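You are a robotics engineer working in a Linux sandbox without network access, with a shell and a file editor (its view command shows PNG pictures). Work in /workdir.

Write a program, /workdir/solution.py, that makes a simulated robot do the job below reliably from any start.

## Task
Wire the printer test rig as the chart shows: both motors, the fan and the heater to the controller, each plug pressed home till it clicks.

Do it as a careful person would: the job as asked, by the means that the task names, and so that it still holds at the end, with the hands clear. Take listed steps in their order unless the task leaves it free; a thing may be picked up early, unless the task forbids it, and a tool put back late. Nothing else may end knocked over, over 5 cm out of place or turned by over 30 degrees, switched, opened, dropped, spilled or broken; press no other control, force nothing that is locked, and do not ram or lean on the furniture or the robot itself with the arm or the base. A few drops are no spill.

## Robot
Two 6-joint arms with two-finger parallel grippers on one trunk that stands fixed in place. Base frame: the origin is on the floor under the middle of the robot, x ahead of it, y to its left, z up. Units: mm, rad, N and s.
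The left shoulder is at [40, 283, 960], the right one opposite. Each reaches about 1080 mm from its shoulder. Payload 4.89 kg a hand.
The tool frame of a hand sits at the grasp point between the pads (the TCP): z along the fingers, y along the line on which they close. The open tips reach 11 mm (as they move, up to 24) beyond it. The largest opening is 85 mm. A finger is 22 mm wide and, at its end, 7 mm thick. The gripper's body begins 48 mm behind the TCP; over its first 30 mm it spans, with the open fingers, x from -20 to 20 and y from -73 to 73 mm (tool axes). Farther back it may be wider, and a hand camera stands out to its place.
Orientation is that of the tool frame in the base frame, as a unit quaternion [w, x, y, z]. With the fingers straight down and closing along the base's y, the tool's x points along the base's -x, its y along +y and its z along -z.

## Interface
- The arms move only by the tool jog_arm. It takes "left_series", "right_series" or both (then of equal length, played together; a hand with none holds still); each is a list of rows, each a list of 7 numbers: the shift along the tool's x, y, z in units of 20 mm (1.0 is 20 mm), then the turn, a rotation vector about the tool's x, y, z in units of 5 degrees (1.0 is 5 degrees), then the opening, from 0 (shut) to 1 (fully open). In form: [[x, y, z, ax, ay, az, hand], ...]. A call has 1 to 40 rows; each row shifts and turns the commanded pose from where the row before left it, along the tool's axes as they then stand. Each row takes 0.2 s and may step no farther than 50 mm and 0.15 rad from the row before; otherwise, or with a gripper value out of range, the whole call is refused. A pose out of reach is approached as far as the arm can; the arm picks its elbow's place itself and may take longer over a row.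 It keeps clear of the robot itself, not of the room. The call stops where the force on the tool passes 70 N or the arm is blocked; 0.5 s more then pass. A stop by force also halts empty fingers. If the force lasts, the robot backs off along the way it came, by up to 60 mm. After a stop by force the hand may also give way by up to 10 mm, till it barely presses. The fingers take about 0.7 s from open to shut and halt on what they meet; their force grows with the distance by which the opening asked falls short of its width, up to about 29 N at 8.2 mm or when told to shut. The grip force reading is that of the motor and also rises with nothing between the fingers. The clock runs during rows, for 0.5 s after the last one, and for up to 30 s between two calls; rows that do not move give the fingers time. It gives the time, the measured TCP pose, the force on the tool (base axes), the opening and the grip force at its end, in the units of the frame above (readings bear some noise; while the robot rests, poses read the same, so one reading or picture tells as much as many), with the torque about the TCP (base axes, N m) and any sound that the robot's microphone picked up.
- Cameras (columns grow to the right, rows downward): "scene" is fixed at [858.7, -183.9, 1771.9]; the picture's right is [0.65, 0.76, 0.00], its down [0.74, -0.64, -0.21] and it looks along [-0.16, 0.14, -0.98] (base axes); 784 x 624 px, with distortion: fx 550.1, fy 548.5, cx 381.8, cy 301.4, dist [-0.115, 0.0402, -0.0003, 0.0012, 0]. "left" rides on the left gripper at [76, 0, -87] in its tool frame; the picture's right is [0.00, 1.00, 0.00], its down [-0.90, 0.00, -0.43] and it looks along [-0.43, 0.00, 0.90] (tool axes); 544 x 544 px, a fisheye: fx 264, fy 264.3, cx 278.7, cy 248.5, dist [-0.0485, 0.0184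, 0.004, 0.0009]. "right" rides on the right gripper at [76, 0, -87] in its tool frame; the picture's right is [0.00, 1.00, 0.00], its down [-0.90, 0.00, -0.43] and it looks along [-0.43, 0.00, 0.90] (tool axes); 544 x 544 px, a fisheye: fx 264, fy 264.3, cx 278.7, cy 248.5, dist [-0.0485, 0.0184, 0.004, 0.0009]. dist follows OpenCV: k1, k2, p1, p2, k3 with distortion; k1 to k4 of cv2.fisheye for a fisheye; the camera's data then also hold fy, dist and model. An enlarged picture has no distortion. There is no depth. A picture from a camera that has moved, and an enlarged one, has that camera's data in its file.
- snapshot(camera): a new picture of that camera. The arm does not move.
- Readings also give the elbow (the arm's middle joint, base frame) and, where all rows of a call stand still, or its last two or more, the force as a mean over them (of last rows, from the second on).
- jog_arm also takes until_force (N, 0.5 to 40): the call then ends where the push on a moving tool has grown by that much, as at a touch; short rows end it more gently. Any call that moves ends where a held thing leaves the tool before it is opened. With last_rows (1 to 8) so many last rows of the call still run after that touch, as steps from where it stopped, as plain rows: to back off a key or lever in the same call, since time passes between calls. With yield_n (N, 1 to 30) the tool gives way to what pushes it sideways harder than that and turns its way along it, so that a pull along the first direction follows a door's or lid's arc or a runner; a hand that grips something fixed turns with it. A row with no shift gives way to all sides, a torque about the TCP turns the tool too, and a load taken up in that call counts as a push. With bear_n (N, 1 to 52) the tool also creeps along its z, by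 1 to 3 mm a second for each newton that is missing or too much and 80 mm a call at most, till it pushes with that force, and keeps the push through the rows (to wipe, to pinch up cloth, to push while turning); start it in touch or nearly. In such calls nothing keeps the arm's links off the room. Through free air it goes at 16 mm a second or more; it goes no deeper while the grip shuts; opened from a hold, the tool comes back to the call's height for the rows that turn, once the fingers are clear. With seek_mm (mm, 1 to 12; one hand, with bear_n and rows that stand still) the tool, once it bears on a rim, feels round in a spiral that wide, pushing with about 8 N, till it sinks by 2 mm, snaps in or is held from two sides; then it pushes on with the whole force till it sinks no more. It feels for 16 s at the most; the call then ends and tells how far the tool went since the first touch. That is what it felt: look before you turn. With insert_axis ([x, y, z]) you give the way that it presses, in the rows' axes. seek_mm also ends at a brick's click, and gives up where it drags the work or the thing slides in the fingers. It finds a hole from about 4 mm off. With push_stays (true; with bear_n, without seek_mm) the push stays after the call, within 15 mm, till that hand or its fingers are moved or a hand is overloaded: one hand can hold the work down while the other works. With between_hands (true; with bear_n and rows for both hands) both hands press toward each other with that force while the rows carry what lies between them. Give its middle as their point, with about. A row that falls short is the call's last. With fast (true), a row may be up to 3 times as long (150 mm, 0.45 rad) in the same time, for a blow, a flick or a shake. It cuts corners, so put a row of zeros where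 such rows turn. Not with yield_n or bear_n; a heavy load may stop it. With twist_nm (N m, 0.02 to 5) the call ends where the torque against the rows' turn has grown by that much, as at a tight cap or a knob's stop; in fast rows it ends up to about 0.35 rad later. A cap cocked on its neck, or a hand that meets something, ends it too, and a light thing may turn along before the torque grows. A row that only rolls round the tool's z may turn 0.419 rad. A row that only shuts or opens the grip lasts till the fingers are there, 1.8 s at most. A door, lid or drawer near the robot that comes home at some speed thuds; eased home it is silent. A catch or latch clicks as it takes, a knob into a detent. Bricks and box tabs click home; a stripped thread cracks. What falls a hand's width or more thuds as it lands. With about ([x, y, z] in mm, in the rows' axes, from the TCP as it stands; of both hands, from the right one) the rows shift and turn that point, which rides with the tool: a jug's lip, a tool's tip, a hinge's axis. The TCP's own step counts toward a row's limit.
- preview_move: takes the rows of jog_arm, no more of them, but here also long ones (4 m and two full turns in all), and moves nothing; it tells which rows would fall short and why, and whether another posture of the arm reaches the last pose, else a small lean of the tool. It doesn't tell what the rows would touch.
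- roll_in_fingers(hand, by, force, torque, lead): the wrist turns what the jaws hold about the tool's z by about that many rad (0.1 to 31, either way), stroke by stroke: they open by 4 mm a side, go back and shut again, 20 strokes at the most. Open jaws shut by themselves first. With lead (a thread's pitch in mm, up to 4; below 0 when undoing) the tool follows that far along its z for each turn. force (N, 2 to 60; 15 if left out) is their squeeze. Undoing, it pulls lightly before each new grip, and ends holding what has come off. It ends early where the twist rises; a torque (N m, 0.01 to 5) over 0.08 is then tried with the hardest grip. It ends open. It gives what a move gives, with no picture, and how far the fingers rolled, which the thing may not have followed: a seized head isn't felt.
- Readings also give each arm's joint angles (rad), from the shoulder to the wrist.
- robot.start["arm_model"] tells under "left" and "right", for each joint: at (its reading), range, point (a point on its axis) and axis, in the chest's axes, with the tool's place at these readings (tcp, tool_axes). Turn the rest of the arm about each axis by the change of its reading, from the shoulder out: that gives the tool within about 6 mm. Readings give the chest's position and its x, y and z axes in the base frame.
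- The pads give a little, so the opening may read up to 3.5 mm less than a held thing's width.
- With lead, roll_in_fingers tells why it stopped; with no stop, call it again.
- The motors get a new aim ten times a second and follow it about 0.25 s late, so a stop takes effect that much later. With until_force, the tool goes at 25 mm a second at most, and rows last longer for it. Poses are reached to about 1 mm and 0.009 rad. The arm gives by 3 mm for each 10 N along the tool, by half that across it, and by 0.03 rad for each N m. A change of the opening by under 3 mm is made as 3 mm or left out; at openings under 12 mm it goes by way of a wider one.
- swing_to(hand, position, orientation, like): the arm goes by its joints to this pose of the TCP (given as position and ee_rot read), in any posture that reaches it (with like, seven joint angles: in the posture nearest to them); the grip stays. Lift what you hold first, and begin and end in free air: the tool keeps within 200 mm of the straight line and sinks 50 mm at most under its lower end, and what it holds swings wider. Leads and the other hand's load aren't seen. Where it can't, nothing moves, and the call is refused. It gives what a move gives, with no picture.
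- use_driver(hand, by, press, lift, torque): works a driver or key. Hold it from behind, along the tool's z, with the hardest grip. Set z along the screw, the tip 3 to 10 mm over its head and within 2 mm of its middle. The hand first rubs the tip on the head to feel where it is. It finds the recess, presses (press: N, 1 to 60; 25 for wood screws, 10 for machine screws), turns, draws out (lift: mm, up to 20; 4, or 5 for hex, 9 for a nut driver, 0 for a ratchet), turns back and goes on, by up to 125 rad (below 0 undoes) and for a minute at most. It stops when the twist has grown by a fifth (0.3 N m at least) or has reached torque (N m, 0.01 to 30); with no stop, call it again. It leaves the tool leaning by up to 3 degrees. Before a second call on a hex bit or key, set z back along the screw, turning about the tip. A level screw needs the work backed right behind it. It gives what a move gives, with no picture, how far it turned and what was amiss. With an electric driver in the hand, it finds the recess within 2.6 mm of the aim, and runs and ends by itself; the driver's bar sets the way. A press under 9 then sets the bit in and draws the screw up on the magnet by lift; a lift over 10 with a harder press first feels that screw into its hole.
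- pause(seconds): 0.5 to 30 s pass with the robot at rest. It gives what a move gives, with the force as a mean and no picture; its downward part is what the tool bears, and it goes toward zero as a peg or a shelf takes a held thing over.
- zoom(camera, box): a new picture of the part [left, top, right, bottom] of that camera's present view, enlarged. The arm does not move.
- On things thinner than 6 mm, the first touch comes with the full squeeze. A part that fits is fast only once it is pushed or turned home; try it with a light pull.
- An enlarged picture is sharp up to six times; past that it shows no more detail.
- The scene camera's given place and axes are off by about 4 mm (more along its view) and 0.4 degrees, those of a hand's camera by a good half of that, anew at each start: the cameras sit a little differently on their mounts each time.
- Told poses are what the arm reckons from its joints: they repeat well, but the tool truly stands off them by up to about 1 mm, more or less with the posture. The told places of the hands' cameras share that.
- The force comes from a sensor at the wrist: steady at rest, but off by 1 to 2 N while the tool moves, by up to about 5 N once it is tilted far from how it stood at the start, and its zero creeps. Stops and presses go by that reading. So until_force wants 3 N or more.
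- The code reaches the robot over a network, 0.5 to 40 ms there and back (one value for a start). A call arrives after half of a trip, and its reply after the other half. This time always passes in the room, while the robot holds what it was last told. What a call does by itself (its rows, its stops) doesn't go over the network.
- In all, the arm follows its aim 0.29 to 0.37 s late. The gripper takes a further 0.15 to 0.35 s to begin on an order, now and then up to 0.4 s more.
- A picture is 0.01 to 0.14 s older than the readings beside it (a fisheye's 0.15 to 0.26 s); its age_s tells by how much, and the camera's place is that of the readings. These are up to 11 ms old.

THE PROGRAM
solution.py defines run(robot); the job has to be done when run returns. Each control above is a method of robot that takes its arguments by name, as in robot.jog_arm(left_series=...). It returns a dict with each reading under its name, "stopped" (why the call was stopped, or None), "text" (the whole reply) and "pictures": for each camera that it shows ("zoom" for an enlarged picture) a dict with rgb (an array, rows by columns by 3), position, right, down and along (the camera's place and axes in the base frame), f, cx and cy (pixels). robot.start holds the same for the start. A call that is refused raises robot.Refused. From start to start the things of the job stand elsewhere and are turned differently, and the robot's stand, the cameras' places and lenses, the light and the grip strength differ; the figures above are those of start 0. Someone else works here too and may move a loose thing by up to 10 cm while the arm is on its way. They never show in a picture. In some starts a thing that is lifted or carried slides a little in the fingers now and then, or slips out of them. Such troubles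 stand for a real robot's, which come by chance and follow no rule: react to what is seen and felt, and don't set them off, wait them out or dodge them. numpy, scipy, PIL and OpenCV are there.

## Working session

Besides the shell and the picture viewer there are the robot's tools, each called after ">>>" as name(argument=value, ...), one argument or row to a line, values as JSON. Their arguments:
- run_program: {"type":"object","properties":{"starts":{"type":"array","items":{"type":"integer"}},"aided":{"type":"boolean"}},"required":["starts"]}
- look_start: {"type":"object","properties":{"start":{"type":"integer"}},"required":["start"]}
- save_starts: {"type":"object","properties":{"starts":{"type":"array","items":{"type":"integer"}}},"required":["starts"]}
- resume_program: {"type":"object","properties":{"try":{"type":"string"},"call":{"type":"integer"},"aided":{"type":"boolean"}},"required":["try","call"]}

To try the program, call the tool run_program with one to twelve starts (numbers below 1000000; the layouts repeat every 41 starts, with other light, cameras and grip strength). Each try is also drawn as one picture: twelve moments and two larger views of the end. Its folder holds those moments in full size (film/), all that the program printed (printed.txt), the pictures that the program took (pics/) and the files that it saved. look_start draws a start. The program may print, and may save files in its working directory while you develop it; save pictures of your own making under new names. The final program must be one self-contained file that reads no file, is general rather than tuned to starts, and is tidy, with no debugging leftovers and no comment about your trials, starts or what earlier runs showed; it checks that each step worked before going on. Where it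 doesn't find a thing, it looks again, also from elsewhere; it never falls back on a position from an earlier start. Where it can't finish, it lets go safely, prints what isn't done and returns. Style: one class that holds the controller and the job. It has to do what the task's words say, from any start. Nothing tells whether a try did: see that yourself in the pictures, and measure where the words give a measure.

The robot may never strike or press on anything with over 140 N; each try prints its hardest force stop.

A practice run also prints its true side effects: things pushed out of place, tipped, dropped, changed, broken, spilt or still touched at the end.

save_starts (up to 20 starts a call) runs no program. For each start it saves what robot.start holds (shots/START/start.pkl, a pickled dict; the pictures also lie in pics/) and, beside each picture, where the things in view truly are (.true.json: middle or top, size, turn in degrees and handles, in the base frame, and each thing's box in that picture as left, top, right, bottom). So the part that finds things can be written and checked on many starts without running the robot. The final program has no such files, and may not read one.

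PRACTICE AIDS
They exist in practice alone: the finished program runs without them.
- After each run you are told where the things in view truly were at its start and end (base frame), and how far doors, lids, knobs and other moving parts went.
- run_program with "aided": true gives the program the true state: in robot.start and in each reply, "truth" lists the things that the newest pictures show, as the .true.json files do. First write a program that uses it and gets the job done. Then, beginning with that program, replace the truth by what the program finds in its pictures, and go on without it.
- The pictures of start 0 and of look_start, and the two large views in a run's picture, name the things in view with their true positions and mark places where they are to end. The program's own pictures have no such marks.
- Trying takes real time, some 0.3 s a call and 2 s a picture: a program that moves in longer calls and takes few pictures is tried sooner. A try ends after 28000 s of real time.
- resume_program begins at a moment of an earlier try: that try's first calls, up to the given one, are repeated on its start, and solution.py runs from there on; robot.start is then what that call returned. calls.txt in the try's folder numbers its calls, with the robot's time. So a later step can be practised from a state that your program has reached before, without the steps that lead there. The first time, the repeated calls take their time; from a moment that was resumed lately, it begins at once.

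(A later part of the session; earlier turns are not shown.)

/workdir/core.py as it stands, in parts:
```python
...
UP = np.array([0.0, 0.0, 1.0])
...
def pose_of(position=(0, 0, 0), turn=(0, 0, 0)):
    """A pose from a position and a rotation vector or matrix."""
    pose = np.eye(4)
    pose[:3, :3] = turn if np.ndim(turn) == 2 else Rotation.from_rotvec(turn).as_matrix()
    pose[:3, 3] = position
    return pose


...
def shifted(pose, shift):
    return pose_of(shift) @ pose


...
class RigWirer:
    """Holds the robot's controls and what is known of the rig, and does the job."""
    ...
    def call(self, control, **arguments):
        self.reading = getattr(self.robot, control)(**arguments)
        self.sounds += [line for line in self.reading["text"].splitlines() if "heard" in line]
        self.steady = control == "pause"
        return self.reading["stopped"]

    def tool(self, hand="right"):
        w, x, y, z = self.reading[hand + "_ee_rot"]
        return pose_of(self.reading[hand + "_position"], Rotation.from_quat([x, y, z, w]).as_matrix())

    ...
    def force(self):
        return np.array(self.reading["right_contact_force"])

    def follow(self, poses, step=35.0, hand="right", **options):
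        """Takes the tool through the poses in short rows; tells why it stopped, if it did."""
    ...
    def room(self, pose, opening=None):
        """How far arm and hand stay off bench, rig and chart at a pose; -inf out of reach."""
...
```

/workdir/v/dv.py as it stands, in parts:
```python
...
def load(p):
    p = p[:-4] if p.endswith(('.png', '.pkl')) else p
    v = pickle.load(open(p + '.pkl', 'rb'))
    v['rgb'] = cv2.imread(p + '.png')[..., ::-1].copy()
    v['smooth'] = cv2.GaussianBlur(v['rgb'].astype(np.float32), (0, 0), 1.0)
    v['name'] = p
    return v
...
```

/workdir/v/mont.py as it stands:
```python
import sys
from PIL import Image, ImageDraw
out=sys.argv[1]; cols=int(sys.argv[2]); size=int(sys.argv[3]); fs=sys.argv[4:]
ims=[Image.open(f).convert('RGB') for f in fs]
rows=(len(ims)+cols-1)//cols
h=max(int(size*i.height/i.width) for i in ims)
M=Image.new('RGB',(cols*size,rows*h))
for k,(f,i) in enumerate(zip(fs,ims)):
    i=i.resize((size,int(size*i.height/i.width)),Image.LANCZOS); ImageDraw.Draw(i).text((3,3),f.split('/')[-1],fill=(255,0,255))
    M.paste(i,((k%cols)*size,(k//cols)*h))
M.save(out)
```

View /workdir/v/a.png

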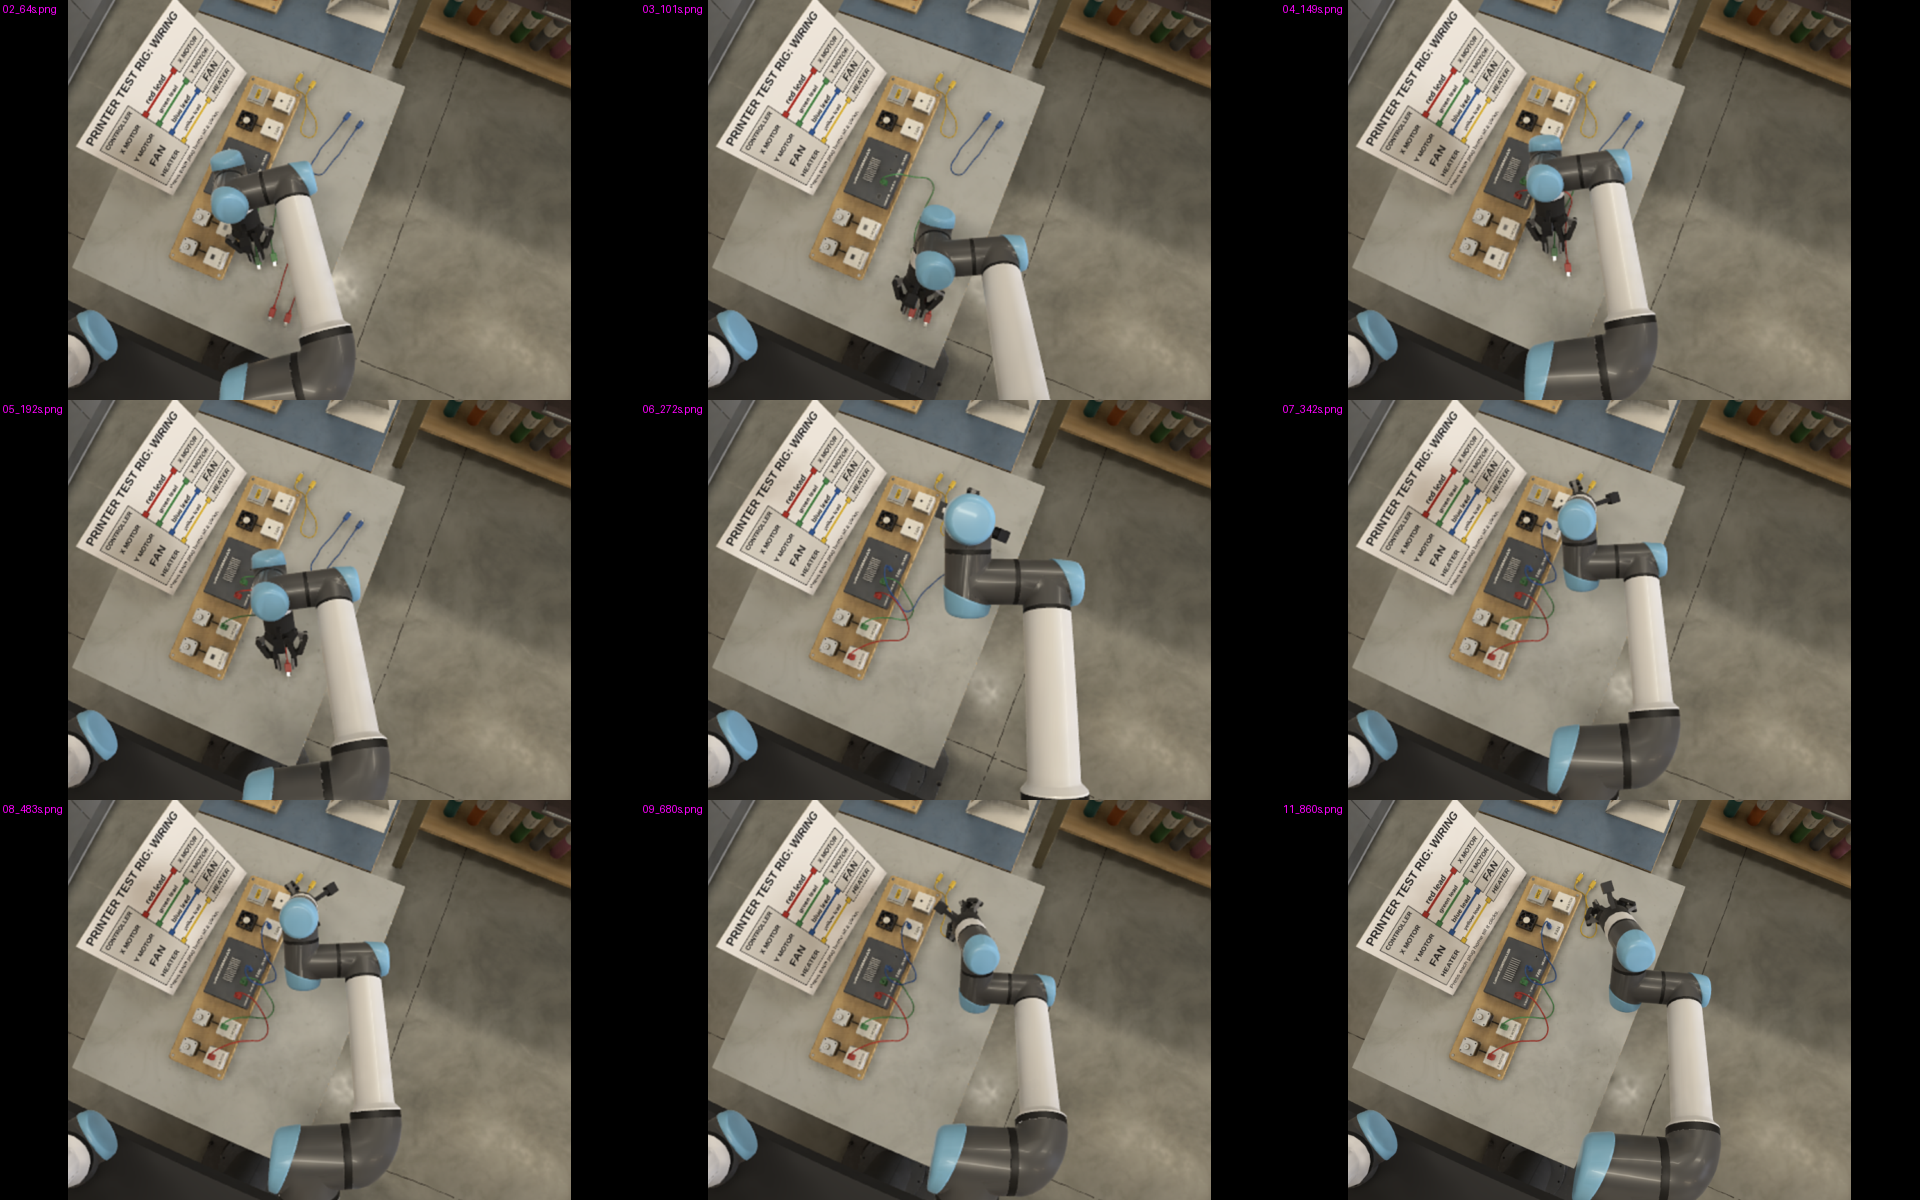

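View /workdir/v/b.png

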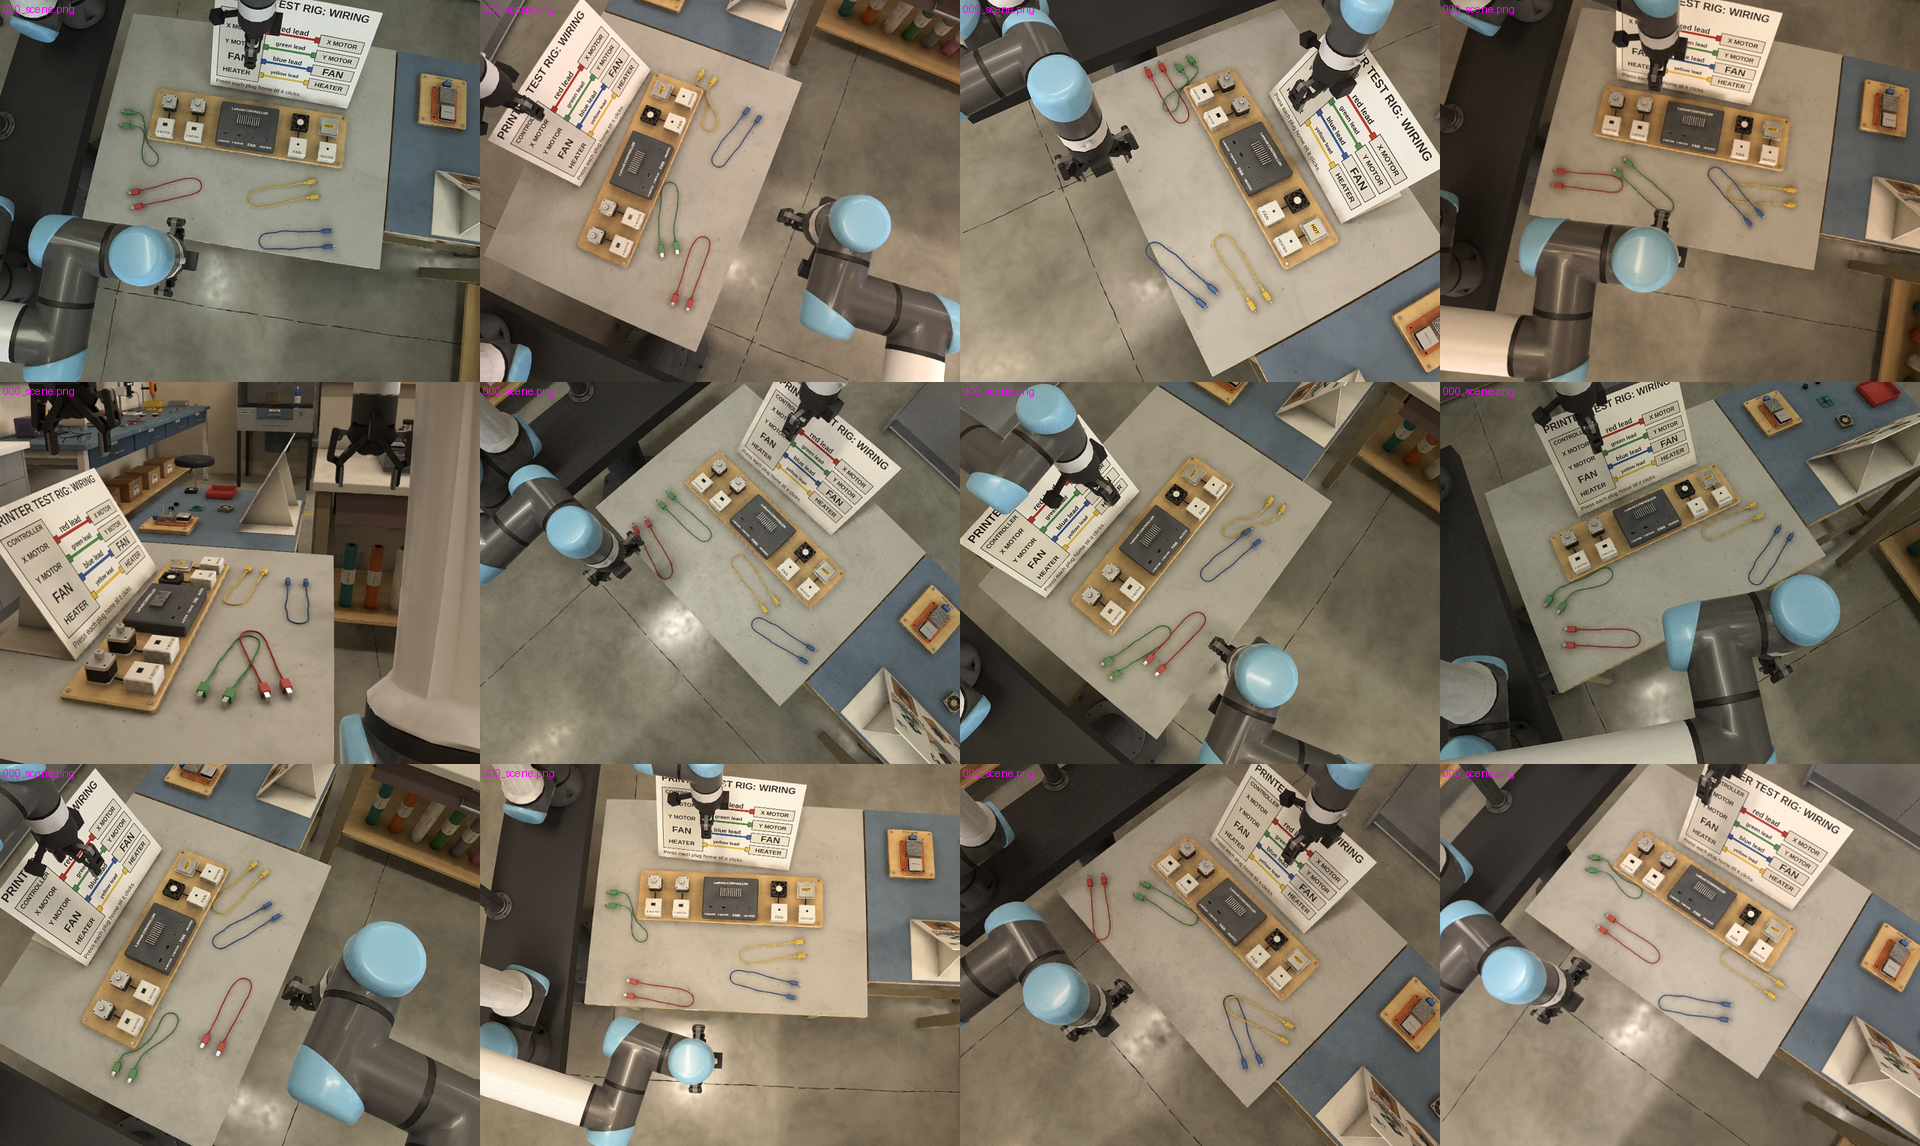

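```bash
cd /workdir && tail -60 runs/011_start0/solution.py; grep -n "adjust" runs/009_start0/log.txt | tail -1; sed -n '/> connect \[Y motor,controller\]/,/> connect \[X motor,controller\]/p' runs/009_start0/log.txt | cut -c1-220
```

```text
        self.call("jog_arm", right_series=[[0] * 7] * 3, bear_n=24, seek_mm=5, insert_axis=down)
        self.check_hold(socket[0], held)
        if not any("snap" in sound for sound in self.sounds):
            raise Setback("the plug did not click")
        self.seated.add(socket)
        self.set_fingers(28)
        back = self.tool() @ pose_of((0, 0, -45))
        self.follow([back, shifted(back, 60 * UP - 50 * self.rig[:3, 1])], step=15)

    def connect(self, socket):
        device = socket[0]
        first = not any(done[0] == device for done in self.seated)
        for found in self.search(device):
            if first:
                found.sort(key=lambda plug: -self.place_of(plug)[1])
            for rough in found:
                plug = self.measure(device, rough)
                grasp = None if plug is None else self.plan_grasp(device, plug, socket)
                if grasp:
                    held = self.take(device, plug, grasp)
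                    for other in found:
                        if first and other is not rough:
                            self.draw_clear(held, other)
                    return self.insert(socket, held)
        raise Setback("no loose plug of that lead can be gripped")

    def do_job(self):
        self.park_left_arm()
        self.locate_rig()
        self.read_chart()
        for socket in ORDER:
            for _ in range(2):
                try:
                    self.connect(socket)
                    break
                except Setback as setback:
                    print(f"{socket}: {setback}")
                    self.set_fingers(PICK_OPENING)
                    self.follow([shifted(self.tool(), 60 * UP)])


ORDER = [("Y motor", "controller"), ("X motor", "controller"), ("Y motor", "device"), ("X motor", "device"),
         ("fan", "controller"), ("fan", "device"), ("heater", "controller"), ("heater", "device")]


def run(robot):
    RigWirer(robot).do_job()

def run(robot):
    np.set_printoptions(precision=1, suppress=True, linewidth=200)
    r = robot.start
    w,x,y,z = r["right_ee_rot"]
    R = Rotation.from_quat([x,y,z,w]).as_matrix()
    d = R.T @ -UP
    z0 = r["right_position"][2]
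    for i in range(26):
        r = robot.jog_arm(right_series=[[*(d/20).tolist(),0,0,0,0]])
        w,x,y,z = r["right_ee_rot"]
        print(i+1, np.array(r["right_position"]), np.array(r["right_contact_force"]), (Rotation.from_quat([x,y,z,w]).as_matrix()[:,2]*100).round(1), r["right_gripper_width"], r["right_grasp_force"], [l for l in r["text"].splitlines() if "heard" in l])
        if r["right_contact_force"][2] > 32: break
25:    adjust P[680.2  81.8 780.1]z[  0   0 100]x[100   0   0] [-0.4 -1.5 -4.2] [-0.4 -0.7 -1.8] [0.1 0.1 0.2 0.1 0.1 0.2 0.1 0.3 0.2 0.2 0.1 0.1 0.  0.1 0.3 0.1 0.2 0.2]
> connect [Y motor,controller] #26
    27 t42.0 P[450.7 -24.5 999.5]z[   0    0 -100]x[   0 -100    0] F [0.3 0.4 0.2] w 85.2 
    pic v010_connect
> measure Y motor P[320.7 -19.8 747.1]z[-95 -30   0]x[  0   0 100] #29
    30 t46.4 P[393.8   3.7 858.5]z[-17  -5 -98]x[-94 -30  18] F [ 0.3 -0.5  0.4] w 85.2 
    pic v011_measure
    33 t49.8 P[436.9 -34.2 785.1]z[-70  12 -71]x[-70  12  71] F [ 0.7 -1.9  0.4] w 85.2 
    pic v012_measure
< fit_plug [P[320.3 -20.  747.2]z[-95 -32   0]x[  0   1 100],0.97]
< measure P[320.3 -20.  747.2]z[-95 -32   0]x[  0   1 100]
> plan_grasp Y motor P[320.3 -20.  747.2]z[-95 -32   0]x[  0   1 100] [Y motor,controller] #35
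< plan_grasp [P[349.2 -10.  763.9]z[-78 -27 -57]x[-54 -18  82],P[ 3.7  0.  34.6]z[57  0 82]x[ 82   0 -57]]
> take Y motor P[320.3 -20.  747.2]z[-95 -32   0]x[  0   1 100] [P[349.2 -10.  763.9]z[-78 -27 -57]x[-54 -18  82],P[ 3.7  0.  34.6]z[57  0 82]x[ 82   0 -57]] #35
    36 t53.0 P[349.  -10.5 794.3]z[-78 -26 -57]x[-54 -18  82] F [ 0.5 -1.5 -0.6] w 29.7 
    pic v013_take
      truth in tool green plug [-27.6   1.   43.1] -179.0 90 [330.0, -16.0, 747.0]
< fit_plug [P[320.1 -19.9 747.2]z[-95 -32   0]x[  0   1 100],0.92]
    39 t55.8 P[349.5  -9.8 769.2]z[-78 -27 -57]x[-54 -18  82] F [ 0.5 -1.6 -0.2] w 29.7 {'until_force': 6}
    40 t57.1 P[348.1 -10.  763.6]z[-78 -27 -57]x[-54 -18  82] F [ 0.8 -1.6  0.1] w 29.7 {'until_force': 4}
    41 t59.2 P[348.1  -9.9 763.6]z[-77 -27 -57]x[-54 -18  82] F [ 0.3 -1.5 -0.2] w 15.9 
    42 t60.7 P[348.1  -9.8 813.7]z[-77 -27 -57]x[-54 -18  82] F [ 0.1 -1.3 -1.6] w 15.9 
> check_hold Y motor P[ 3.4  0.  33.7]z[57  0 82]x[ 82   0 -57] #42
    pic v014_check_hold
      truth in tool green plug [-1.8  0.1 24.6] -135.0 90 [330.0, -16.0, 798.0]
< check_hold P[ 3.4  0.  33.7]z[57  0 82]x[ 82   0 -57]
< take P[ 3.4  0.  33.7]z[57  0 82]x[ 82   0 -57]
> draw_clear P[ 3.4  0.  33.7]z[57  0 82]x[ 82   0 -57] P[335.9 -62.3 747.1]z[-94 -34   0]x[  0   0 100] #44
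> insert [Y motor,controller] P[ 3.4  0.  33.7]z[57  0 82]x[ 82   0 -57] #44
    45 t68.0 P[644.1  -9.1 869.6]z[ 57   0 -82]x[-82   1 -57] F [-1.   1.4 -0.8] w 15.9 
> check_hold Y motor P[ 3.4  0.  33.7]z[57  0 82]x[ 82   0 -57] #45
    pic v015_check_hold
      truth in tool green plug [-2.   0.  25.1] 0.0 2 [660.0, -9.0, 850.0]
< check_hold P[ 3.4  0.  33.7]z[57  0 82]x[ 82   0 -57]
    48 t71.0 P[644.3  81.6 855.2]z[ 57   0 -82]x[-82   0 -57] F [-0.4  1.3 -0.3] w 15.9 
    49 t72.3 P[643.6  81.2 827.3]z[ 58   0 -82]x[-82  -1 -58] F [-0.6  1.3 -0.1] w 15.9 
> check_hold Y motor P[ 3.4  0.  33.7]z[57  0 82]x[ 82   0 -57] #49
    pic v016_check_hold
      truth in tool green plug [-2.3 -0.4 25.4] 1.0 1 [660.0, 81.0, 808.0]
< check_hold P[ 3.4  0.  33.7]z[57  0 82]x[ 82   0 -57]
    52 t74.3 P[644.2  82.  825.4]z[ 57  -1 -82]x[-82   0 -57] F [-0.7  1.3 -0.5] w 15.9 
    53 t76.4 P[644.1  81.6 819.8]z[ 57  -1 -82]x[-82   0 -57] F [-0.5  1.2  0.7] w 15.9 {'until_force': 5} stopped in row 8 (right hand): the force on the tool changed by as much as was asked; the commanded pose now l
    54 t80.0 P[643.1  82.2 808.6]z[ 61  -1 -79]x[-79   1 -61] F [-0.4  0.6  1.5] w 15.9 {'bear_n': 24, 'seek_mm': 5} the right tool went since the first touch: [-0.7, 0.4, -9.5] heard: snap stopped in row 3 (right hand):
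> check_hold Y motor P[ 3.4  0.  33.7]z[57  0 82]x[ 82   0 -57] #54
    pic v017_check_hold
      truth in tool green plug [-2.1  0.1 25. ] 0.0 1 [660.0, 82.0, 790.0]
< check_hold P[ 3.4  0.  33.7]z[57  0 82]x[ 82   0 -57]
    57 t82.8 P[643.1  82.2 808.6]z[ 61  -1 -79]x[-79   1 -61] F [-0.5  1.7  0.4] w 27.9 
    58 t85.5 P[615.9  33.  903.7]z[ 61  -1 -79]x[-79   1 -61] F [-0.4  2.1 -1.1] w 27.9 
> connect [X motor,controller] #58
```

```bash
cd /workdir && cat > v/harness.py <<'E'

import pickle
np.set_printoptions(precision=1, suppress=True, linewidth=200)
def bare(robot, rig, err=None):
    w = RigWirer.__new__(RigWirer)
    w.robot, w.reading, w.sounds, w.opening, w.steady = robot, robot.start, [], 0.0, False
    w.foot = np.array([60., -420., 960.]); w.rig = rig; w.seated = set(); w.white = np.ones(3); w.mount_error = np.eye(4)
    return w
def show(w, tag=""):
    print(tag, w.tool()[:3, 3], (w.tool()[:3, 2] * 100).round(1), "F", w.force(), "w", w.reading["right_gripper_width"], w.sounds, (w.reading["stopped"] or "")[:60]); w.sounds = []
E
cat core.py v/harness.py > solution.py; cat >> solution.py <<'E'
def run(robot):
    w = bare(robot, pose_of((680.2, 81.8, 780.1)))
    t0 = w.tool(); c = np.array([660.2, 81.8, 0])
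    w.follow([shifted(t0, 30 * UP)])
    poses = [shifted(pose_of(c) @ pose_of(turn=a * UP) @ pose_of(-c) @ t0, 30 * UP) for a in np.linspace(0, np.pi, 13)[1:]]
    print([round(w.room(p)) if np.isfinite(w.room(p)) else None for p in poses])
    w.follow(poses); show(w)
    t1 = shifted(poses[-1], -30 * UP)
    w.follow([t1], step=10); w.follow([t1]); show(w)
    robot.snapshot(camera="right")
    for f in (5, 10, 14, 19, 24):
        w.follow([shifted(w.tool(), -25 * UP)], step=1.2, until_force=f); show(w, f)
        if w.tool()[2,3] < 809.5: break
    robot.snapshot(camera="right")
E
```

```text
(no output)
```

>>> resume_program(
  try="009_start0",
  call=52,
  aided=true,
)

```text
start 0: the program ran to its end; ended at 95 s after 11 calls; force stops 0; side effects: rig green lead b is still touched; picture: runs/013_start0/film.png
truly, at the start (base frame, mm): red lead middle [513.0, -173.0, 743.0]; red plug middle [400.0, -163.0, 747.0], turned -17.0 degrees; red plug middle [413.0, -121.0, 747.0], turned -8.0 degrees; green lead middle [443.0, -4.0, 743.0]; green plug middle [344.0, -58.0, 747.0], turned 16.0 degrees; green plug middle [330.0, -16.0, 747.0], turned -179.0 degrees; blue lead middle [909.0, -168.0, 742.0]; blue plug middle [1019.0, -149.0, 746.0], turned 159.0 degrees; blue plug middle [1003.0, -108.0, 746.0], turned -154.0 degrees; yellow lead middle [920.0, -49.0, 742.0]; yellow plug middle [1027.0, -19.0, 746.0], turned -137.0 degrees; yellow plug middle [1007.0, 20.0, 746.0], turned -159.0 degrees; wiring chart middle [617.0, 342.0, 873.0], turned 4.0 degrees
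truly, at the end (base frame, mm): red lead middle [513.0, -173.0, 743.0]; red plug middle [400.0, -163.0, 747.0], turned -17.0 degrees; red plug middle [413.0, -121.0, 747.0], turned -8.0 degrees; green lead middle [650.0, 43.0, 780.0]; green plug middle [521.0, -34.0, 747.0], turned 11.0 degrees; green plug middle [660.0, 82.0, 790.0], turned 180.0 degrees; blue lead middle [909.0, -168.0, 742.0]; blue plug middle [1019.0, -149.0, 746.0], turned 159.0 degrees; blue plug middle [1003.0, -108.0, 746.0], turned -154.0 degrees; yellow lead middle [920.0, -49.0, 742.0]; yellow plug middle [1027.0, -19.0, 746.0], turned -137.0 degrees; yellow plug middle [1007.0, 20.0, 746.0], turned -159.0 degrees; wiring chart middle [617.0, 342.0, 873.0], turned 4.0 degrees
[46, 48, 49, 49, 49, 49, 49, 49, 49, 48, 46, None]
 [674.8  81.  854.6] [-55.8   1.9 -82.9] F [ 0.5 -1.3  0. ] w 15.9 [] 
 [675.5  80.9 825.1] [-56.7   0.9 -82.4] F [ 0.2 -1.5  0. ] w 15.9 [] 
5 [676.   81.3 820.9] [-56.7   1.1 -82.4] F [-1.2  0.5  0. ] w 15.9 [] stopped in row 6 (right hand): the force on the tool changed
10 [675.9  81.4 815.3] [-57.1   1.3 -82.1] F [ 0.4 -0.9  1.2] w 15.9 [] stopped in row 9 (right hand): the force on the tool changed
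14 [675.7  81.7 810.6] [-56.9   0.5 -82.2] F [-1.6 -1.8 -6.7] w 15.9 ['heard: snap'] stopped in row 9 (right hand): the force on the tool changed
19 [676.2  81.3 809.7] [-57.2   1.2 -82. ] F [ 1.1 -0.6  0.5] w 15.9 [] stopped in row 13 (right hand): the force on the tool change
24 [676.1  81.4 809.7] [-57.1   0.9 -82.1] F [-0.2 -1.5  1.2] w 15.9 [] stopped in row 11 (right hand): the force on the tool change
```

```bash
cd /workdir && cat runs/011_start0/printed.txt; cat runs/010_start0/printed.txt; grep -h "until_force': 7" runs/012_start*/log.txt | head -3
```

```text
1 [739.8  63.4 822.3] [ 0.7 -0.6  1.7] [ -0.3  63.9 -77. ] 14.1 28.7 []
2 [739.6  63.1 821.4] [ 0.8 -0.4  1.8] [ -0.3  63.9 -77. ] 14.1 29.0 []
3 [739.6  63.3 820.3] [ 0.8 -0.6  1.4] [ -0.3  63.9 -77. ] 14.1 28.6 []
4 [740.1  63.1 819.9] [ 2.3 -0.1  2.4] [  0.   63.9 -77. ] 14.1 28.7 []
5 [740.2  62.9 818.9] [ 1.5 -0.1  3.7] [ -0.1  64.  -76.9] 14.1 28.9 []
6 [740.1  63.  818.4] [ 2.5 -1.1  5. ] [  0.   63.9 -77. ] 14.1 28.5 []
7 [740.   63.  818.2] [ 2.4 -1.3  5.1] [  0.   63.9 -77. ] 14.1 28.8 []
8 [740.2  62.9 817.2] [ 2.4 -1.4  6.5] [  0.1  64.  -76.9] 14.1 28.9 []
9 [740.3  63.  816.9] [ 0.4 -3.3  7.9] [ -0.1  64.  -76.9] 14.1 28.4 []
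10 [740.   63.1 816.3] [ 1.2 -1.7  8.2] [  0.   64.1 -76.8] 14.1 28.8 []
11 [740.2  63.3 815.9] [-0.4 -3.2  9.3] [ -0.1  64.  -76.9] 14.1 29.0 []
12 [740.3  62.9 815.5] [ 0.5 -1.6 10.7] [ -0.   64.3 -76.6] 14.1 29.1 []
13 [740.5  63.1 815.3] [-0.8 -2.9 11.5] [ -0.4  64.1 -76.8] 14.1 29.1 []
14 [740.4  63.1 815. ] [ 0.  -1.9 12.6] [  0.   64.4 -76.5] 14.1 28.4 []
15 [740.3  63.1 814.5] [-0.9 -2.7 13.6] [ -0.3  64.4 -76.5] 14.1 28.6 []
16 [740.4  63.2 814.3] [-0.2 -1.8 14.9] [  0.   64.6 -76.3] 14.1 28.4 []
17 [740.4  63.3 813.7] [-0.6 -1.9 16.5] [ -0.1  64.8 -76.2] 14.1 28.4 []
18 [740.3  63.3 810.2] [ 0.9 -1.3 10.9] [ -0.1  64.5 -76.4] 14.1 28.9 ['heard: snap']
19 [740.3  63.2 810.2] [ 0.1 -1.9 12.8] [ -0.1  64.8 -76.2] 14.1 29.7 []
20 [740.3  63.2 810.2] [-0.5 -1.9 14.6] [ -0.1  64.8 -76.2] 14.1 28.8 []
21 [740.4  63.2 810.2] [-2.7 -4.3 17.3] [ -0.4  64.8 -76.2] 14.1 29.1 []
22 [740.4  63.2 810.1] [-3.2 -4.3 19. ] [ -0.3  64.9 -76.1] 14.1 28.7 []
23 [740.4  63.1 810. ] [-2.  -2.7 20.4] [ -0.1  65.1 -75.9] 14.1 29.1 []
24 [740.5  63.1 810. ] [-4.1 -4.7 22.7] [ -0.2  65.2 -75.8] 14.1 28.8 []
25 [740.6  63.2 809.9] [-4.9 -4.9 24.1] [ -0.4  65.4 -75.7] 14.1 28.5 []
26 [740.5  63.2 808.4] [-3.1 -2.6 23.4] [ -0.1  65.4 -75.7] 14.1 28.3 []
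1 [644.1  81.9 824.6] [-0.5  1.5  0.3] [ 56.7  -0.4 -82.4] 15.9 28.7 []
2 [643.9  81.8 823.5] [-0.5  1.3  0.2] [ 56.7  -0.4 -82.4] 15.9 28.6 []
3 [643.6  82.  822.6] [-0.6  1.6  0. ] [ 56.7  -0.4 -82.4] 15.9 28.2 []
4 [643.9  81.9 821.7] [-0.7  1.6  0.1] [ 56.7  -0.4 -82.4] 15.9 29.0 []
5 [644.   81.6 821. ] [0.2 1.1 1. ] [ 56.9  -0.4 -82.2] 15.9 29.0 []
6 [643.9  81.7 820.9] [ 1.4 -0.4  2.2] [ 57.2  -0.7 -82. ] 15.9 28.8 []
7 [643.9  81.8 820.5] [ 1.4 -0.5  3.3] [ 57.2  -0.7 -82. ] 15.9 29.3 []
8 [643.9  81.6 820.2] [ 1.7 -0.6  3.6] [ 57.4  -0.6 -81.9] 15.9 29.3 []
9 [644.1  81.7 819.4] [ 1.6 -1.   3.8] [ 57.4  -0.7 -81.9] 15.9 28.9 []
10 [644.1  81.7 818.9] [ 1.1 -1.1  5.3] [ 57.4  -0.7 -81.9] 15.9 29.0 []
11 [643.9  81.7 817.9] [ 0.8 -1.5  6.5] [ 57.6  -0.7 -81.7] 15.9 28.5 []
12 [644.2  81.8 815.9] [ 0.9 -1.   3.9] [ 57.4  -0.7 -81.9] 15.9 28.9 []
13 [644.2  81.8 815.7] [ 0.6 -1.1  5.2] [ 57.4  -0.7 -81.9] 15.9 28.7 []
14 [643.9  81.7 815.3] [ 0.5 -1.3  7.1] [ 57.4  -0.7 -81.9] 15.9 29.0 []
15 [643.9  81.8 815.2] [ 0.8 -1.6  7.4] [ 57.4  -0.7 -81.9] 15.9 28.3 []
16 [643.8  81.8 814.8] [ 0.2 -1.6  8.7] [ 57.6  -0.7 -81.7] 15.9 28.7 []
17 [643.7  81.7 814.3] [ 2.1  0.  10.6] [ 57.9  -0.6 -81.5] 15.9 28.6 []
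18 [643.7  81.9 813.8] [ 0.3 -1.9 12.2] [ 57.9  -0.7 -81.5] 15.9 28.7 []
19 [644.   81.8 814. ] [ 1.7 -0.5 13. ] [ 58.1  -0.6 -81.4] 15.9 28.3 []
20 [644.   81.9 813.5] [ 0.  -2.2 14.4] [ 58.1  -0.8 -81.4] 15.9 28.7 []
21 [643.9  81.7 813.4] [ 1.2 -0.9 14.6] [ 58.3  -0.6 -81.3] 15.9 28.7 []
22 [643.7  81.8 809.4] [ 0.5 -1.4 10.4] [ 57.7  -0.7 -81.6] 15.9 29.1 ['heard: snap']
23 [643.6  81.7 809.4] [ 1.6 -0.3 11.9] [ 58.1  -0.5 -81.4] 15.9 28.6 []
24 [643.5  81.7 809.3] [ 1.6 -0.7 13.1] [ 58.3  -0.3 -81.3] 15.9 28.9 []
25 [643.5  81.7 809.3] [ 1. -1. 15.] [ 58.3  -0.6 -81.3] 15.9 28.8 []
26 [643.4  81.7 809.3] [ 0.8 -1.2 16.9] [ 58.3  -0.6 -81.3] 15.9 28.7 []
    55 t80.9 P[642.4 -18.2 816.3]z[ 58   0 -82]x[-82   0 -58] F [ 1.2  0.3 -0.2] w 16.0 {'until_force': 7} stopped in row 13 (right hand): the force on the tool changed by as much as was asked; the commanded pose now 
    86 t124.0 P[602.8 -17.9 815.2]z[ 57   0 -82]x[-82  -1 -57] F [2. 0. 0.] w 16.0 {'until_force': 7} stopped in row 12 (right hand): the force on the tool changed by as much as was asked; the commanded pose now 
    117 t167.2 P[512.9 -17.9 816.5]z[ 58   0 -82]x[-82  -1 -58] F [ 1.2 -0.2 -3.3] w 16.0 {'until_force': 7} stopped in row 11 (right hand): the force on the tool changed by as much as was asked; the commanded pose now 
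```

```bash
cd /workdir && cat core.py v/harness.py > solution.py; cat >> solution.py <<'E'
def run(robot):
    w = bare(robot, pose_of((680.2, 81.8, 780.1)))
    t0 = w.tool()
    flat = t0[0, 3] < 700
    seat = 809.3 if flat else 810.2
    nose = 13 if flat else 10
    c = np.array([643.7, 81.7, 0]) if flat else np.array([740.3, 63.1, 0])
    for off in [(0,0),(1,0),(2,0),(3,0),(-1,0),(-2,0),(-3,0),(0,1),(0,2),(0,3),(0,-1),(0,-2),(0,-3),(1.5,1.5),(0,0)]:
        h = pose_of(c + (*off, seat + nose + 4), t0[:3, :3])
        w.follow([h]); w.follow([h])
        w.call("pause", seconds=0.5)
        f0, m0, p0 = w.force(), np.array(w.reading["right_moment"]), w.tool()
        out = f"{off} start {p0[:2,3]-c[:2]}"
        for d in (8, 3):
            w.follow([shifted(w.tool(), -d * UP)], step=1.5)
            out += f" | h {w.tool()[2,3]-seat:.1f} xy {w.tool()[:2,3]-c[:2]} F {w.force()-f0} M {((np.array(w.reading['right_moment'])-m0)*1000).round()}"
        print(out, w.sounds); w.sounds = []
        w.follow([shifted(w.tool(), 12 * UP)], step=3)
E
```

```text
(no output)
```

>>> resume_program(
  try="009_start0",
  call=52,
  aided=true,
)

```text
start 0: the program ran to its end; ended at 186 s after 90 calls; force stops 0; side effects: rig green lead b is still touched; picture: runs/014_start0/film.png
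truly, at the start (base frame, mm): red lead middle [513.0, -173.0, 743.0]; red plug middle [400.0, -163.0, 747.0], turned -17.0 degrees; red plug middle [413.0, -121.0, 747.0], turned -8.0 degrees; green lead middle [443.0, -4.0, 743.0]; green plug middle [344.0, -58.0, 747.0], turned 16.0 degrees; green plug middle [330.0, -16.0, 747.0], turned -179.0 degrees; blue lead middle [909.0, -168.0, 742.0]; blue plug middle [1019.0, -149.0, 746.0], turned 159.0 degrees; blue plug middle [1003.0, -108.0, 746.0], turned -154.0 degrees; yellow lead middle [920.0, -49.0, 742.0]; yellow plug middle [1027.0, -19.0, 746.0], turned -137.0 degrees; yellow plug middle [1007.0, 20.0, 746.0], turned -159.0 degrees; wiring chart middle [617.0, 342.0, 873.0], turned 4.0 degrees
truly, at the end (base frame, mm): red lead middle [513.0, -173.0, 743.0]; red plug middle [400.0, -163.0, 747.0], turned -17.0 degrees; red plug middle [413.0, -121.0, 747.0], turned -8.0 degrees; green lead middle [646.0, -1.0, 777.0]; green plug middle [494.0, -48.0, 747.0], turned 100.0 degrees; green plug middle [659.0, 81.0, 808.0], turned 0.0 degrees; blue lead middle [909.0, -168.0, 742.0]; blue plug middle [1019.0, -149.0, 746.0], turned 159.0 degrees; blue plug middle [1003.0, -108.0, 746.0], turned -154.0 degrees; yellow lead middle [920.0, -49.0, 742.0]; yellow plug middle [1027.0, -19.0, 746.0], turned -137.0 degrees; yellow plug middle [1007.0, 20.0, 746.0], turned -159.0 degrees; wiring chart middle [617.0, 342.0, 873.0], turned 4.0 degrees
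(0, 0) start [-0.3  0.5] | h 12.4 xy [0.  0.4] F [-0.2 -0.6  6. ] M [-40. -20. -10.] | h 9.1 xy [0.5 0.1] F [ 0.5 -2.4  5.3] M [ -50. -100.   10.] []
(1, 0) start [1.8 0. ] | h 10.7 xy [0.8 0. ] F [-1.5 -0.7  3.9] M [-60.  60. -40.] | h 9.4 xy [0.9 0.2] F [-2.7 -2.7  6.5] M [-90.  50. -30.] []
(2, 0) start [ 1.8 -0.2] | h 10.5 xy [ 0.8 -0.1] F [-3.   0.1  5.2] M [10. 80.  0.] | h 9.3 xy [1.  0.1] F [-3.7 -2.4  7.3] M [-60.  20. -20.] []
(3, 0) start [2.6 0.3] | h 13.1 xy [2.3 0.3] F [-1.  -0.5  7.8] M [-60. -20. -20.] | h 13.0 xy [2.1 0.3] F [-2.3 -1.6 13. ] M [-120. -120.  -50.] []
(-1, 0) start [-0.8 -0.2] | h 12.5 xy [-0.4  0.1] F [2.4 0.3 7.1] M [ -90. -100.  -60.] | h 9.1 xy [ 0.1 -0.1] F [2.8 0.3 6.8] M [ -30. -150.  -50.] []
(-2, 0) start [-1.7 -0.3] | h 13.3 xy [-2.  1.] F [-1.4 -1.   8.3] M [-70.   0. -10.] | h 13.2 xy [-2.1  1.1] F [-2.5 -2.  13.4] M [-120.  -60.  -30.] []
(-3, 0) start [-2.8 -0.1] | h 13.0 xy [-2.8 -0.1] F [-1.9 -1.8  9.2] M [-40. -60.  20.] | h 13.0 xy [-2.9 -0.1] F [-2.6 -3.1 14.5] M [-80. -70.  20.] []
(0, 1) start [-0.1  1.4] | h 10.5 xy [0.  0.5] F [ 1.7 -2.   4. ] M [-150.  -10.  -70.] | h 9.0 xy [0.2 0.3] F [ 1.4 -2.7  6.3] M [-130.  -20.  -60.] []
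(0, 2) start [-0.6  2.4] | h 11.9 xy [-0.4  1.9] F [-1.7 -1.4  6.6] M [ -90. -150.  -70.] | h 11.5 xy [-0.5  1.7] F [-0.5 -3.  10.1] M [-130. -200.  -80.] []
(0, 3) start [-0.4  3. ] | h 12.3 xy [-0.5  2.6] F [-0.9 -1.   7.4] M [-110.  -70.  -60.] | h 12.0 xy [-0.5  2.3] F [-1.5 -2.2 13.1] M [-140.  -50.  -70.] []
(0, -1) start [ 0.1 -1.2] | h 10.2 xy [0.8 0. ] F [-0.2  2.7  3.7] M [100.  30.  30.] | h 9.5 xy [ 0.5 -0.1] F [-0.1  3.   6.2] M [140. -10.  60.] []
(0, -2) start [-0.5 -2.1] | h 11.8 xy [-0.5 -1.6] F [-1.   0.8  5. ] M [ 20. -60.  20.] | h 11.6 xy [-0.6 -1.5] F [0.3 1.1 9. ] M [  40. -120.   30.] []
(0, -3) start [ 0.2 -3.4] | h 13.1 xy [ 0.  -3.3] F [-1.4 -1.2  8.3] M [-40.  30.   0.] | h 11.9 xy [ 0.2 -2.1] F [-1.1  2.  10.6] M [80.  0. 30.] []
(1.5, 1.5) start [1.6 1.3] | h 11.3 xy [0.9 0.8] F [-2.6 -4.7  5.3] M [-190.   60.  -60.] | h 9.3 xy [0.8 0.7] F [-1.4 -5.   6.6] M [-210.  130.  -70.] []
(0, 0) start [-0.2  0.4] | h 10.3 xy [0.  0.3] F [0.1 0.2 3.6] M [-40. -30.   0.] | h 8.7 xy [0.2 0.2] F [-0.6 -0.6  6.3] M [-30. -60.  10.] []
```

>>> resume_program(
  try="009_start0",
  call=244,
  aided=true,
)

```text
start 0: the program ran to its end; ended at 468 s after 90 calls; force stops 0; side effects: rig yellow lead b is still touched; picture: runs/015_start0/film.png
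truly, at the start (base frame, mm): red lead middle [513.0, -173.0, 743.0]; red plug middle [400.0, -163.0, 747.0], turned -17.0 degrees; red plug middle [413.0, -121.0, 747.0], turned -8.0 degrees; green lead middle [443.0, -4.0, 743.0]; green plug middle [344.0, -58.0, 747.0], turned 16.0 degrees; green plug middle [330.0, -16.0, 747.0], turned -179.0 degrees; blue lead middle [909.0, -168.0, 742.0]; blue plug middle [1019.0, -149.0, 746.0], turned 159.0 degrees; blue plug middle [1003.0, -108.0, 746.0], turned -154.0 degrees; yellow lead middle [920.0, -49.0, 742.0]; yellow plug middle [1027.0, -19.0, 746.0], turned -137.0 degrees; yellow plug middle [1007.0, 20.0, 746.0], turned -159.0 degrees; wiring chart middle [617.0, 342.0, 873.0], turned 4.0 degrees
truly, at the end (base frame, mm): red lead middle [550.0, 25.0, 831.0]; red plug middle [445.0, 82.0, 791.0], turned -1.0 degrees; red plug middle [620.0, 82.0, 791.0], turned -1.0 degrees; green lead middle [618.0, 34.0, 798.0]; green plug middle [530.0, 82.0, 791.0], turned 0.0 degrees; green plug middle [660.0, 82.0, 790.0], turned 0.0 degrees; blue lead middle [781.0, 66.0, 796.0]; blue plug middle [830.0, 82.0, 792.0], turned -149.0 degrees; blue plug middle [700.0, 82.0, 792.0], turned -92.0 degrees; yellow lead middle [851.0, 43.0, 780.0]; yellow plug middle [1017.0, -12.0, 746.0], turned -110.0 degrees; yellow plug middle [740.0, 82.0, 808.0], turned -97.0 degrees; wiring chart middle [617.0, 342.0, 873.0], turned 4.0 degrees
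(0, 0) start [ 0.3 -0.3] | h 7.8 xy [ 0.4 -0.5] F [-0.1  0.5  4.4] M [60. 30. 20.] | h 6.2 xy [ 0.4 -0.5] F [ 0.4 -0.7  6. ] M [ 70. -40. -10.] []
(1, 0) start [0.9 0.5] | h 7.9 xy [ 1.1 -0.3] F [-1.1  0.   4.4] M [10. 40. 10.] | h 6.8 xy [ 0.9 -0.2] F [-1.9  0.   8.2] M [40. 60. 20.] []
(2, 0) start [ 2.4 -0.1] | h 7.8 xy [ 2.  -0.4] F [-3.   0.8  4.5] M [100.  80.  60.] | h 6.4 xy [ 1.9 -0.2] F [-4.1  0.4  8.7] M [220. 140.  70.] []
(3, 0) start [3.1 0.5] | h 7.5 xy [ 2.  -0.1] F [-2.7  1.   4.7] M [ 90. 120.  50.] | h 6.2 xy [ 2.1 -0.1] F [-1.9  0.1  7.5] M [120. 100.  50.] []
(-1, 0) start [-1.2  0.3] | h 7.9 xy [-0.1 -0.1] F [0.8 0.6 3.3] M [  0. -50. -30.] | h 6.3 xy [-0.4 -0.4] F [2.4 0.3 6.8] M [100. -90. -40.] []
(-2, 0) start [-2.1  0.1] | h 8.5 xy [-1.7 -0.1] F [0.6 0.2 2.8] M [ 60. -50. -10.] | h 6.3 xy [-0.9  0. ] F [2.7 1.  6.1] M [  60. -100.  -40.] []
(-3, 0) start [-2.6  0. ] | h 7.9 xy [-1.4 -0.4] F [3.5 1.  3.4] M [ 120. -110.  -40.] | h 6.1 xy [-1.6 -0.4] F [2.8 0.8 7.2] M [ 220. -100.  -30.] []
(0, 1) start [0.1 0.4] | h 7.7 xy [-0.2  0.8] F [-2.7 -1.9  4.1] M [-20.  90.  50.] | h 6.2 xy [-0.1  0.5] F [-2.3 -1.6  7.1] M [-20.  80.  60.] []
(0, 2) start [0.4 2.6] | h 7.7 xy [0.4 2. ] F [-1.1 -1.2  3.6] M [110. -30. -30.] | h 5.9 xy [0.3 1.5] F [-0.4 -1.2  6.1] M [ 40. -80. -70.] []
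(0, 3) start [0.1 3.1] | h 7.4 xy [-0.1  2.8] F [0.3 0.1 3.1] M [-20.  20.  20.] | h 5.7 xy [-0.1  2.7] F [ 1.3 -0.9  6. ] M [-20.  10.  30.] []
(0, -1) start [ 0.2 -0.6] | h 8.1 xy [ 0.  -1.3] F [-1.2 -1.1  4.3] M [110.  20.   0.] | h 8.0 xy [ 0.  -1.5] F [-2.6 -0.9 10.1] M [170.  80.  20.] []
(0, -2) start [-0.2 -1.4] | h 8.4 xy [ 0.1 -1.4] F [-1.3 -0.5  6.1] M [60. 70. 40.] | h 8.3 xy [ 0.2 -1.5] F [-2.4 -1.  11.6] M [170. 140.  90.] []
(0, -3) start [ 0.2 -3.1] | h 8.2 xy [ 0.3 -3.3] F [-0.5 -0.4  4.9] M [20. 60. 50.] | h 8.1 xy [ 0.3 -3.5] F [-1.7 -0.9 10.8] M [120. 120.  70.] []
(1.5, 1.5) start [1.6 1.3] | h 7.4 xy [1.3 1.3] F [-0.5  0.9  2.7] M [ 0. 10. 20.] | h 5.8 xy [0.8 1.9] F [-2.   1.4  6.1] M [80. 90. 60.] []
(0, 0) start [-0.3  0.2] | h 7.6 xy [ 0.  -0.2] F [-0.4  1.1  3.8] M [-30. -20. -10.] | h 5.8 xy [0.3 0.8] F [-0.4  1.8  6. ] M [100. -50. -30.] []
```

```bash
cd /workdir && grep -h -B6 -A3 "other arm\|would meet" runs/0*/log.txt | cut -c1-260 | head -40; grep -h "other arm\|would meet" runs/0*/calls.txt | cut -c1-400 | head -5; python3 - <<'E'
import pickle,numpy as np
s=pickle.load(open('shots/0/start.pkl','rb'))
print(s.keys()); 
for h in ('left','right'):
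    m=s['arm_model'][h]; print(h,{k:np.round(v,2).tolist() for k,v in m.items()})
E
```

```text
> connect [X motor,device] #208
    209 t324.5 P[ 399.7  -24.1 1000.8]z[   0    0 -100]x[  -1 -100    0] F [-0.6  0.3 -0.4] w 29.7 
    pic v061_connect
> measure X motor P[396.2 105.4 747.7]z[-30 -95   0]x[  0   0 100] #211
    212 t327.9 P[418.1 178.  858.1]z[ -6 -17 -98]x[-29 -94  18] F [-0.4 -0.8  0.1] w 29.7 
    pic v062_measure
    215 t333.0 P[327.9 121.9 848.8]z[ 49 -36 -79]x[ 55 -58  61] F [ 0.   0.8 -0.2] w 29.7  right hand out of reach, approached as far as the arm can: row 17 (row 17: the arm would meet the other arm; s
! measure Setback('the arm did not get through: None')
! connect Setback('the arm did not get through: None')
    216 t334.4 P[327.9 121.9 848.8]z[ 49 -36 -79]x[ 54 -58  61] F [0.2 0.7 0.2] w 29.7 
dict_keys(['stopped', 'text', 'clock', 'left_position', 'left_ee_rot', 'left_contact_force', 'left_moment', 'left_gripper_width', 'left_grasp_force', 'left_joint angles', 'left_elbow', 'right_position', 'right_ee_rot', 'right_contact_force', 'right_moment', 'right_gripper_width', 'right_grasp_force', 'right_joint angles', 'right_elbow', 'chest position', 'chest axes', 'pictures', 'arm_model'])Traceback (most recent call last):
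  File "<stdin>", line 5, in <module>
    return _wrapfunc(a, 'round', decimals=decimals, out=out)
    return _wrapit(obj, method, *args, **kwds)
    result = getattr(arr, method)(*args, **kwds)
numpy._core._exceptions._UFuncOutputCastingError: Cannot cast ufunc 'multiply' output from dtype('float64') to dtype('bool') with casting rule 'same_kind'
```

```bash
cd /workdir && python3 v/mont.py v/a.png 2 800 shots/13/pics/000_scene.png runs/012_start15/film/06*.png runs/012_start5/film/05*.png runs/012_start6/film/05*.png
```

```text
(no output)
```

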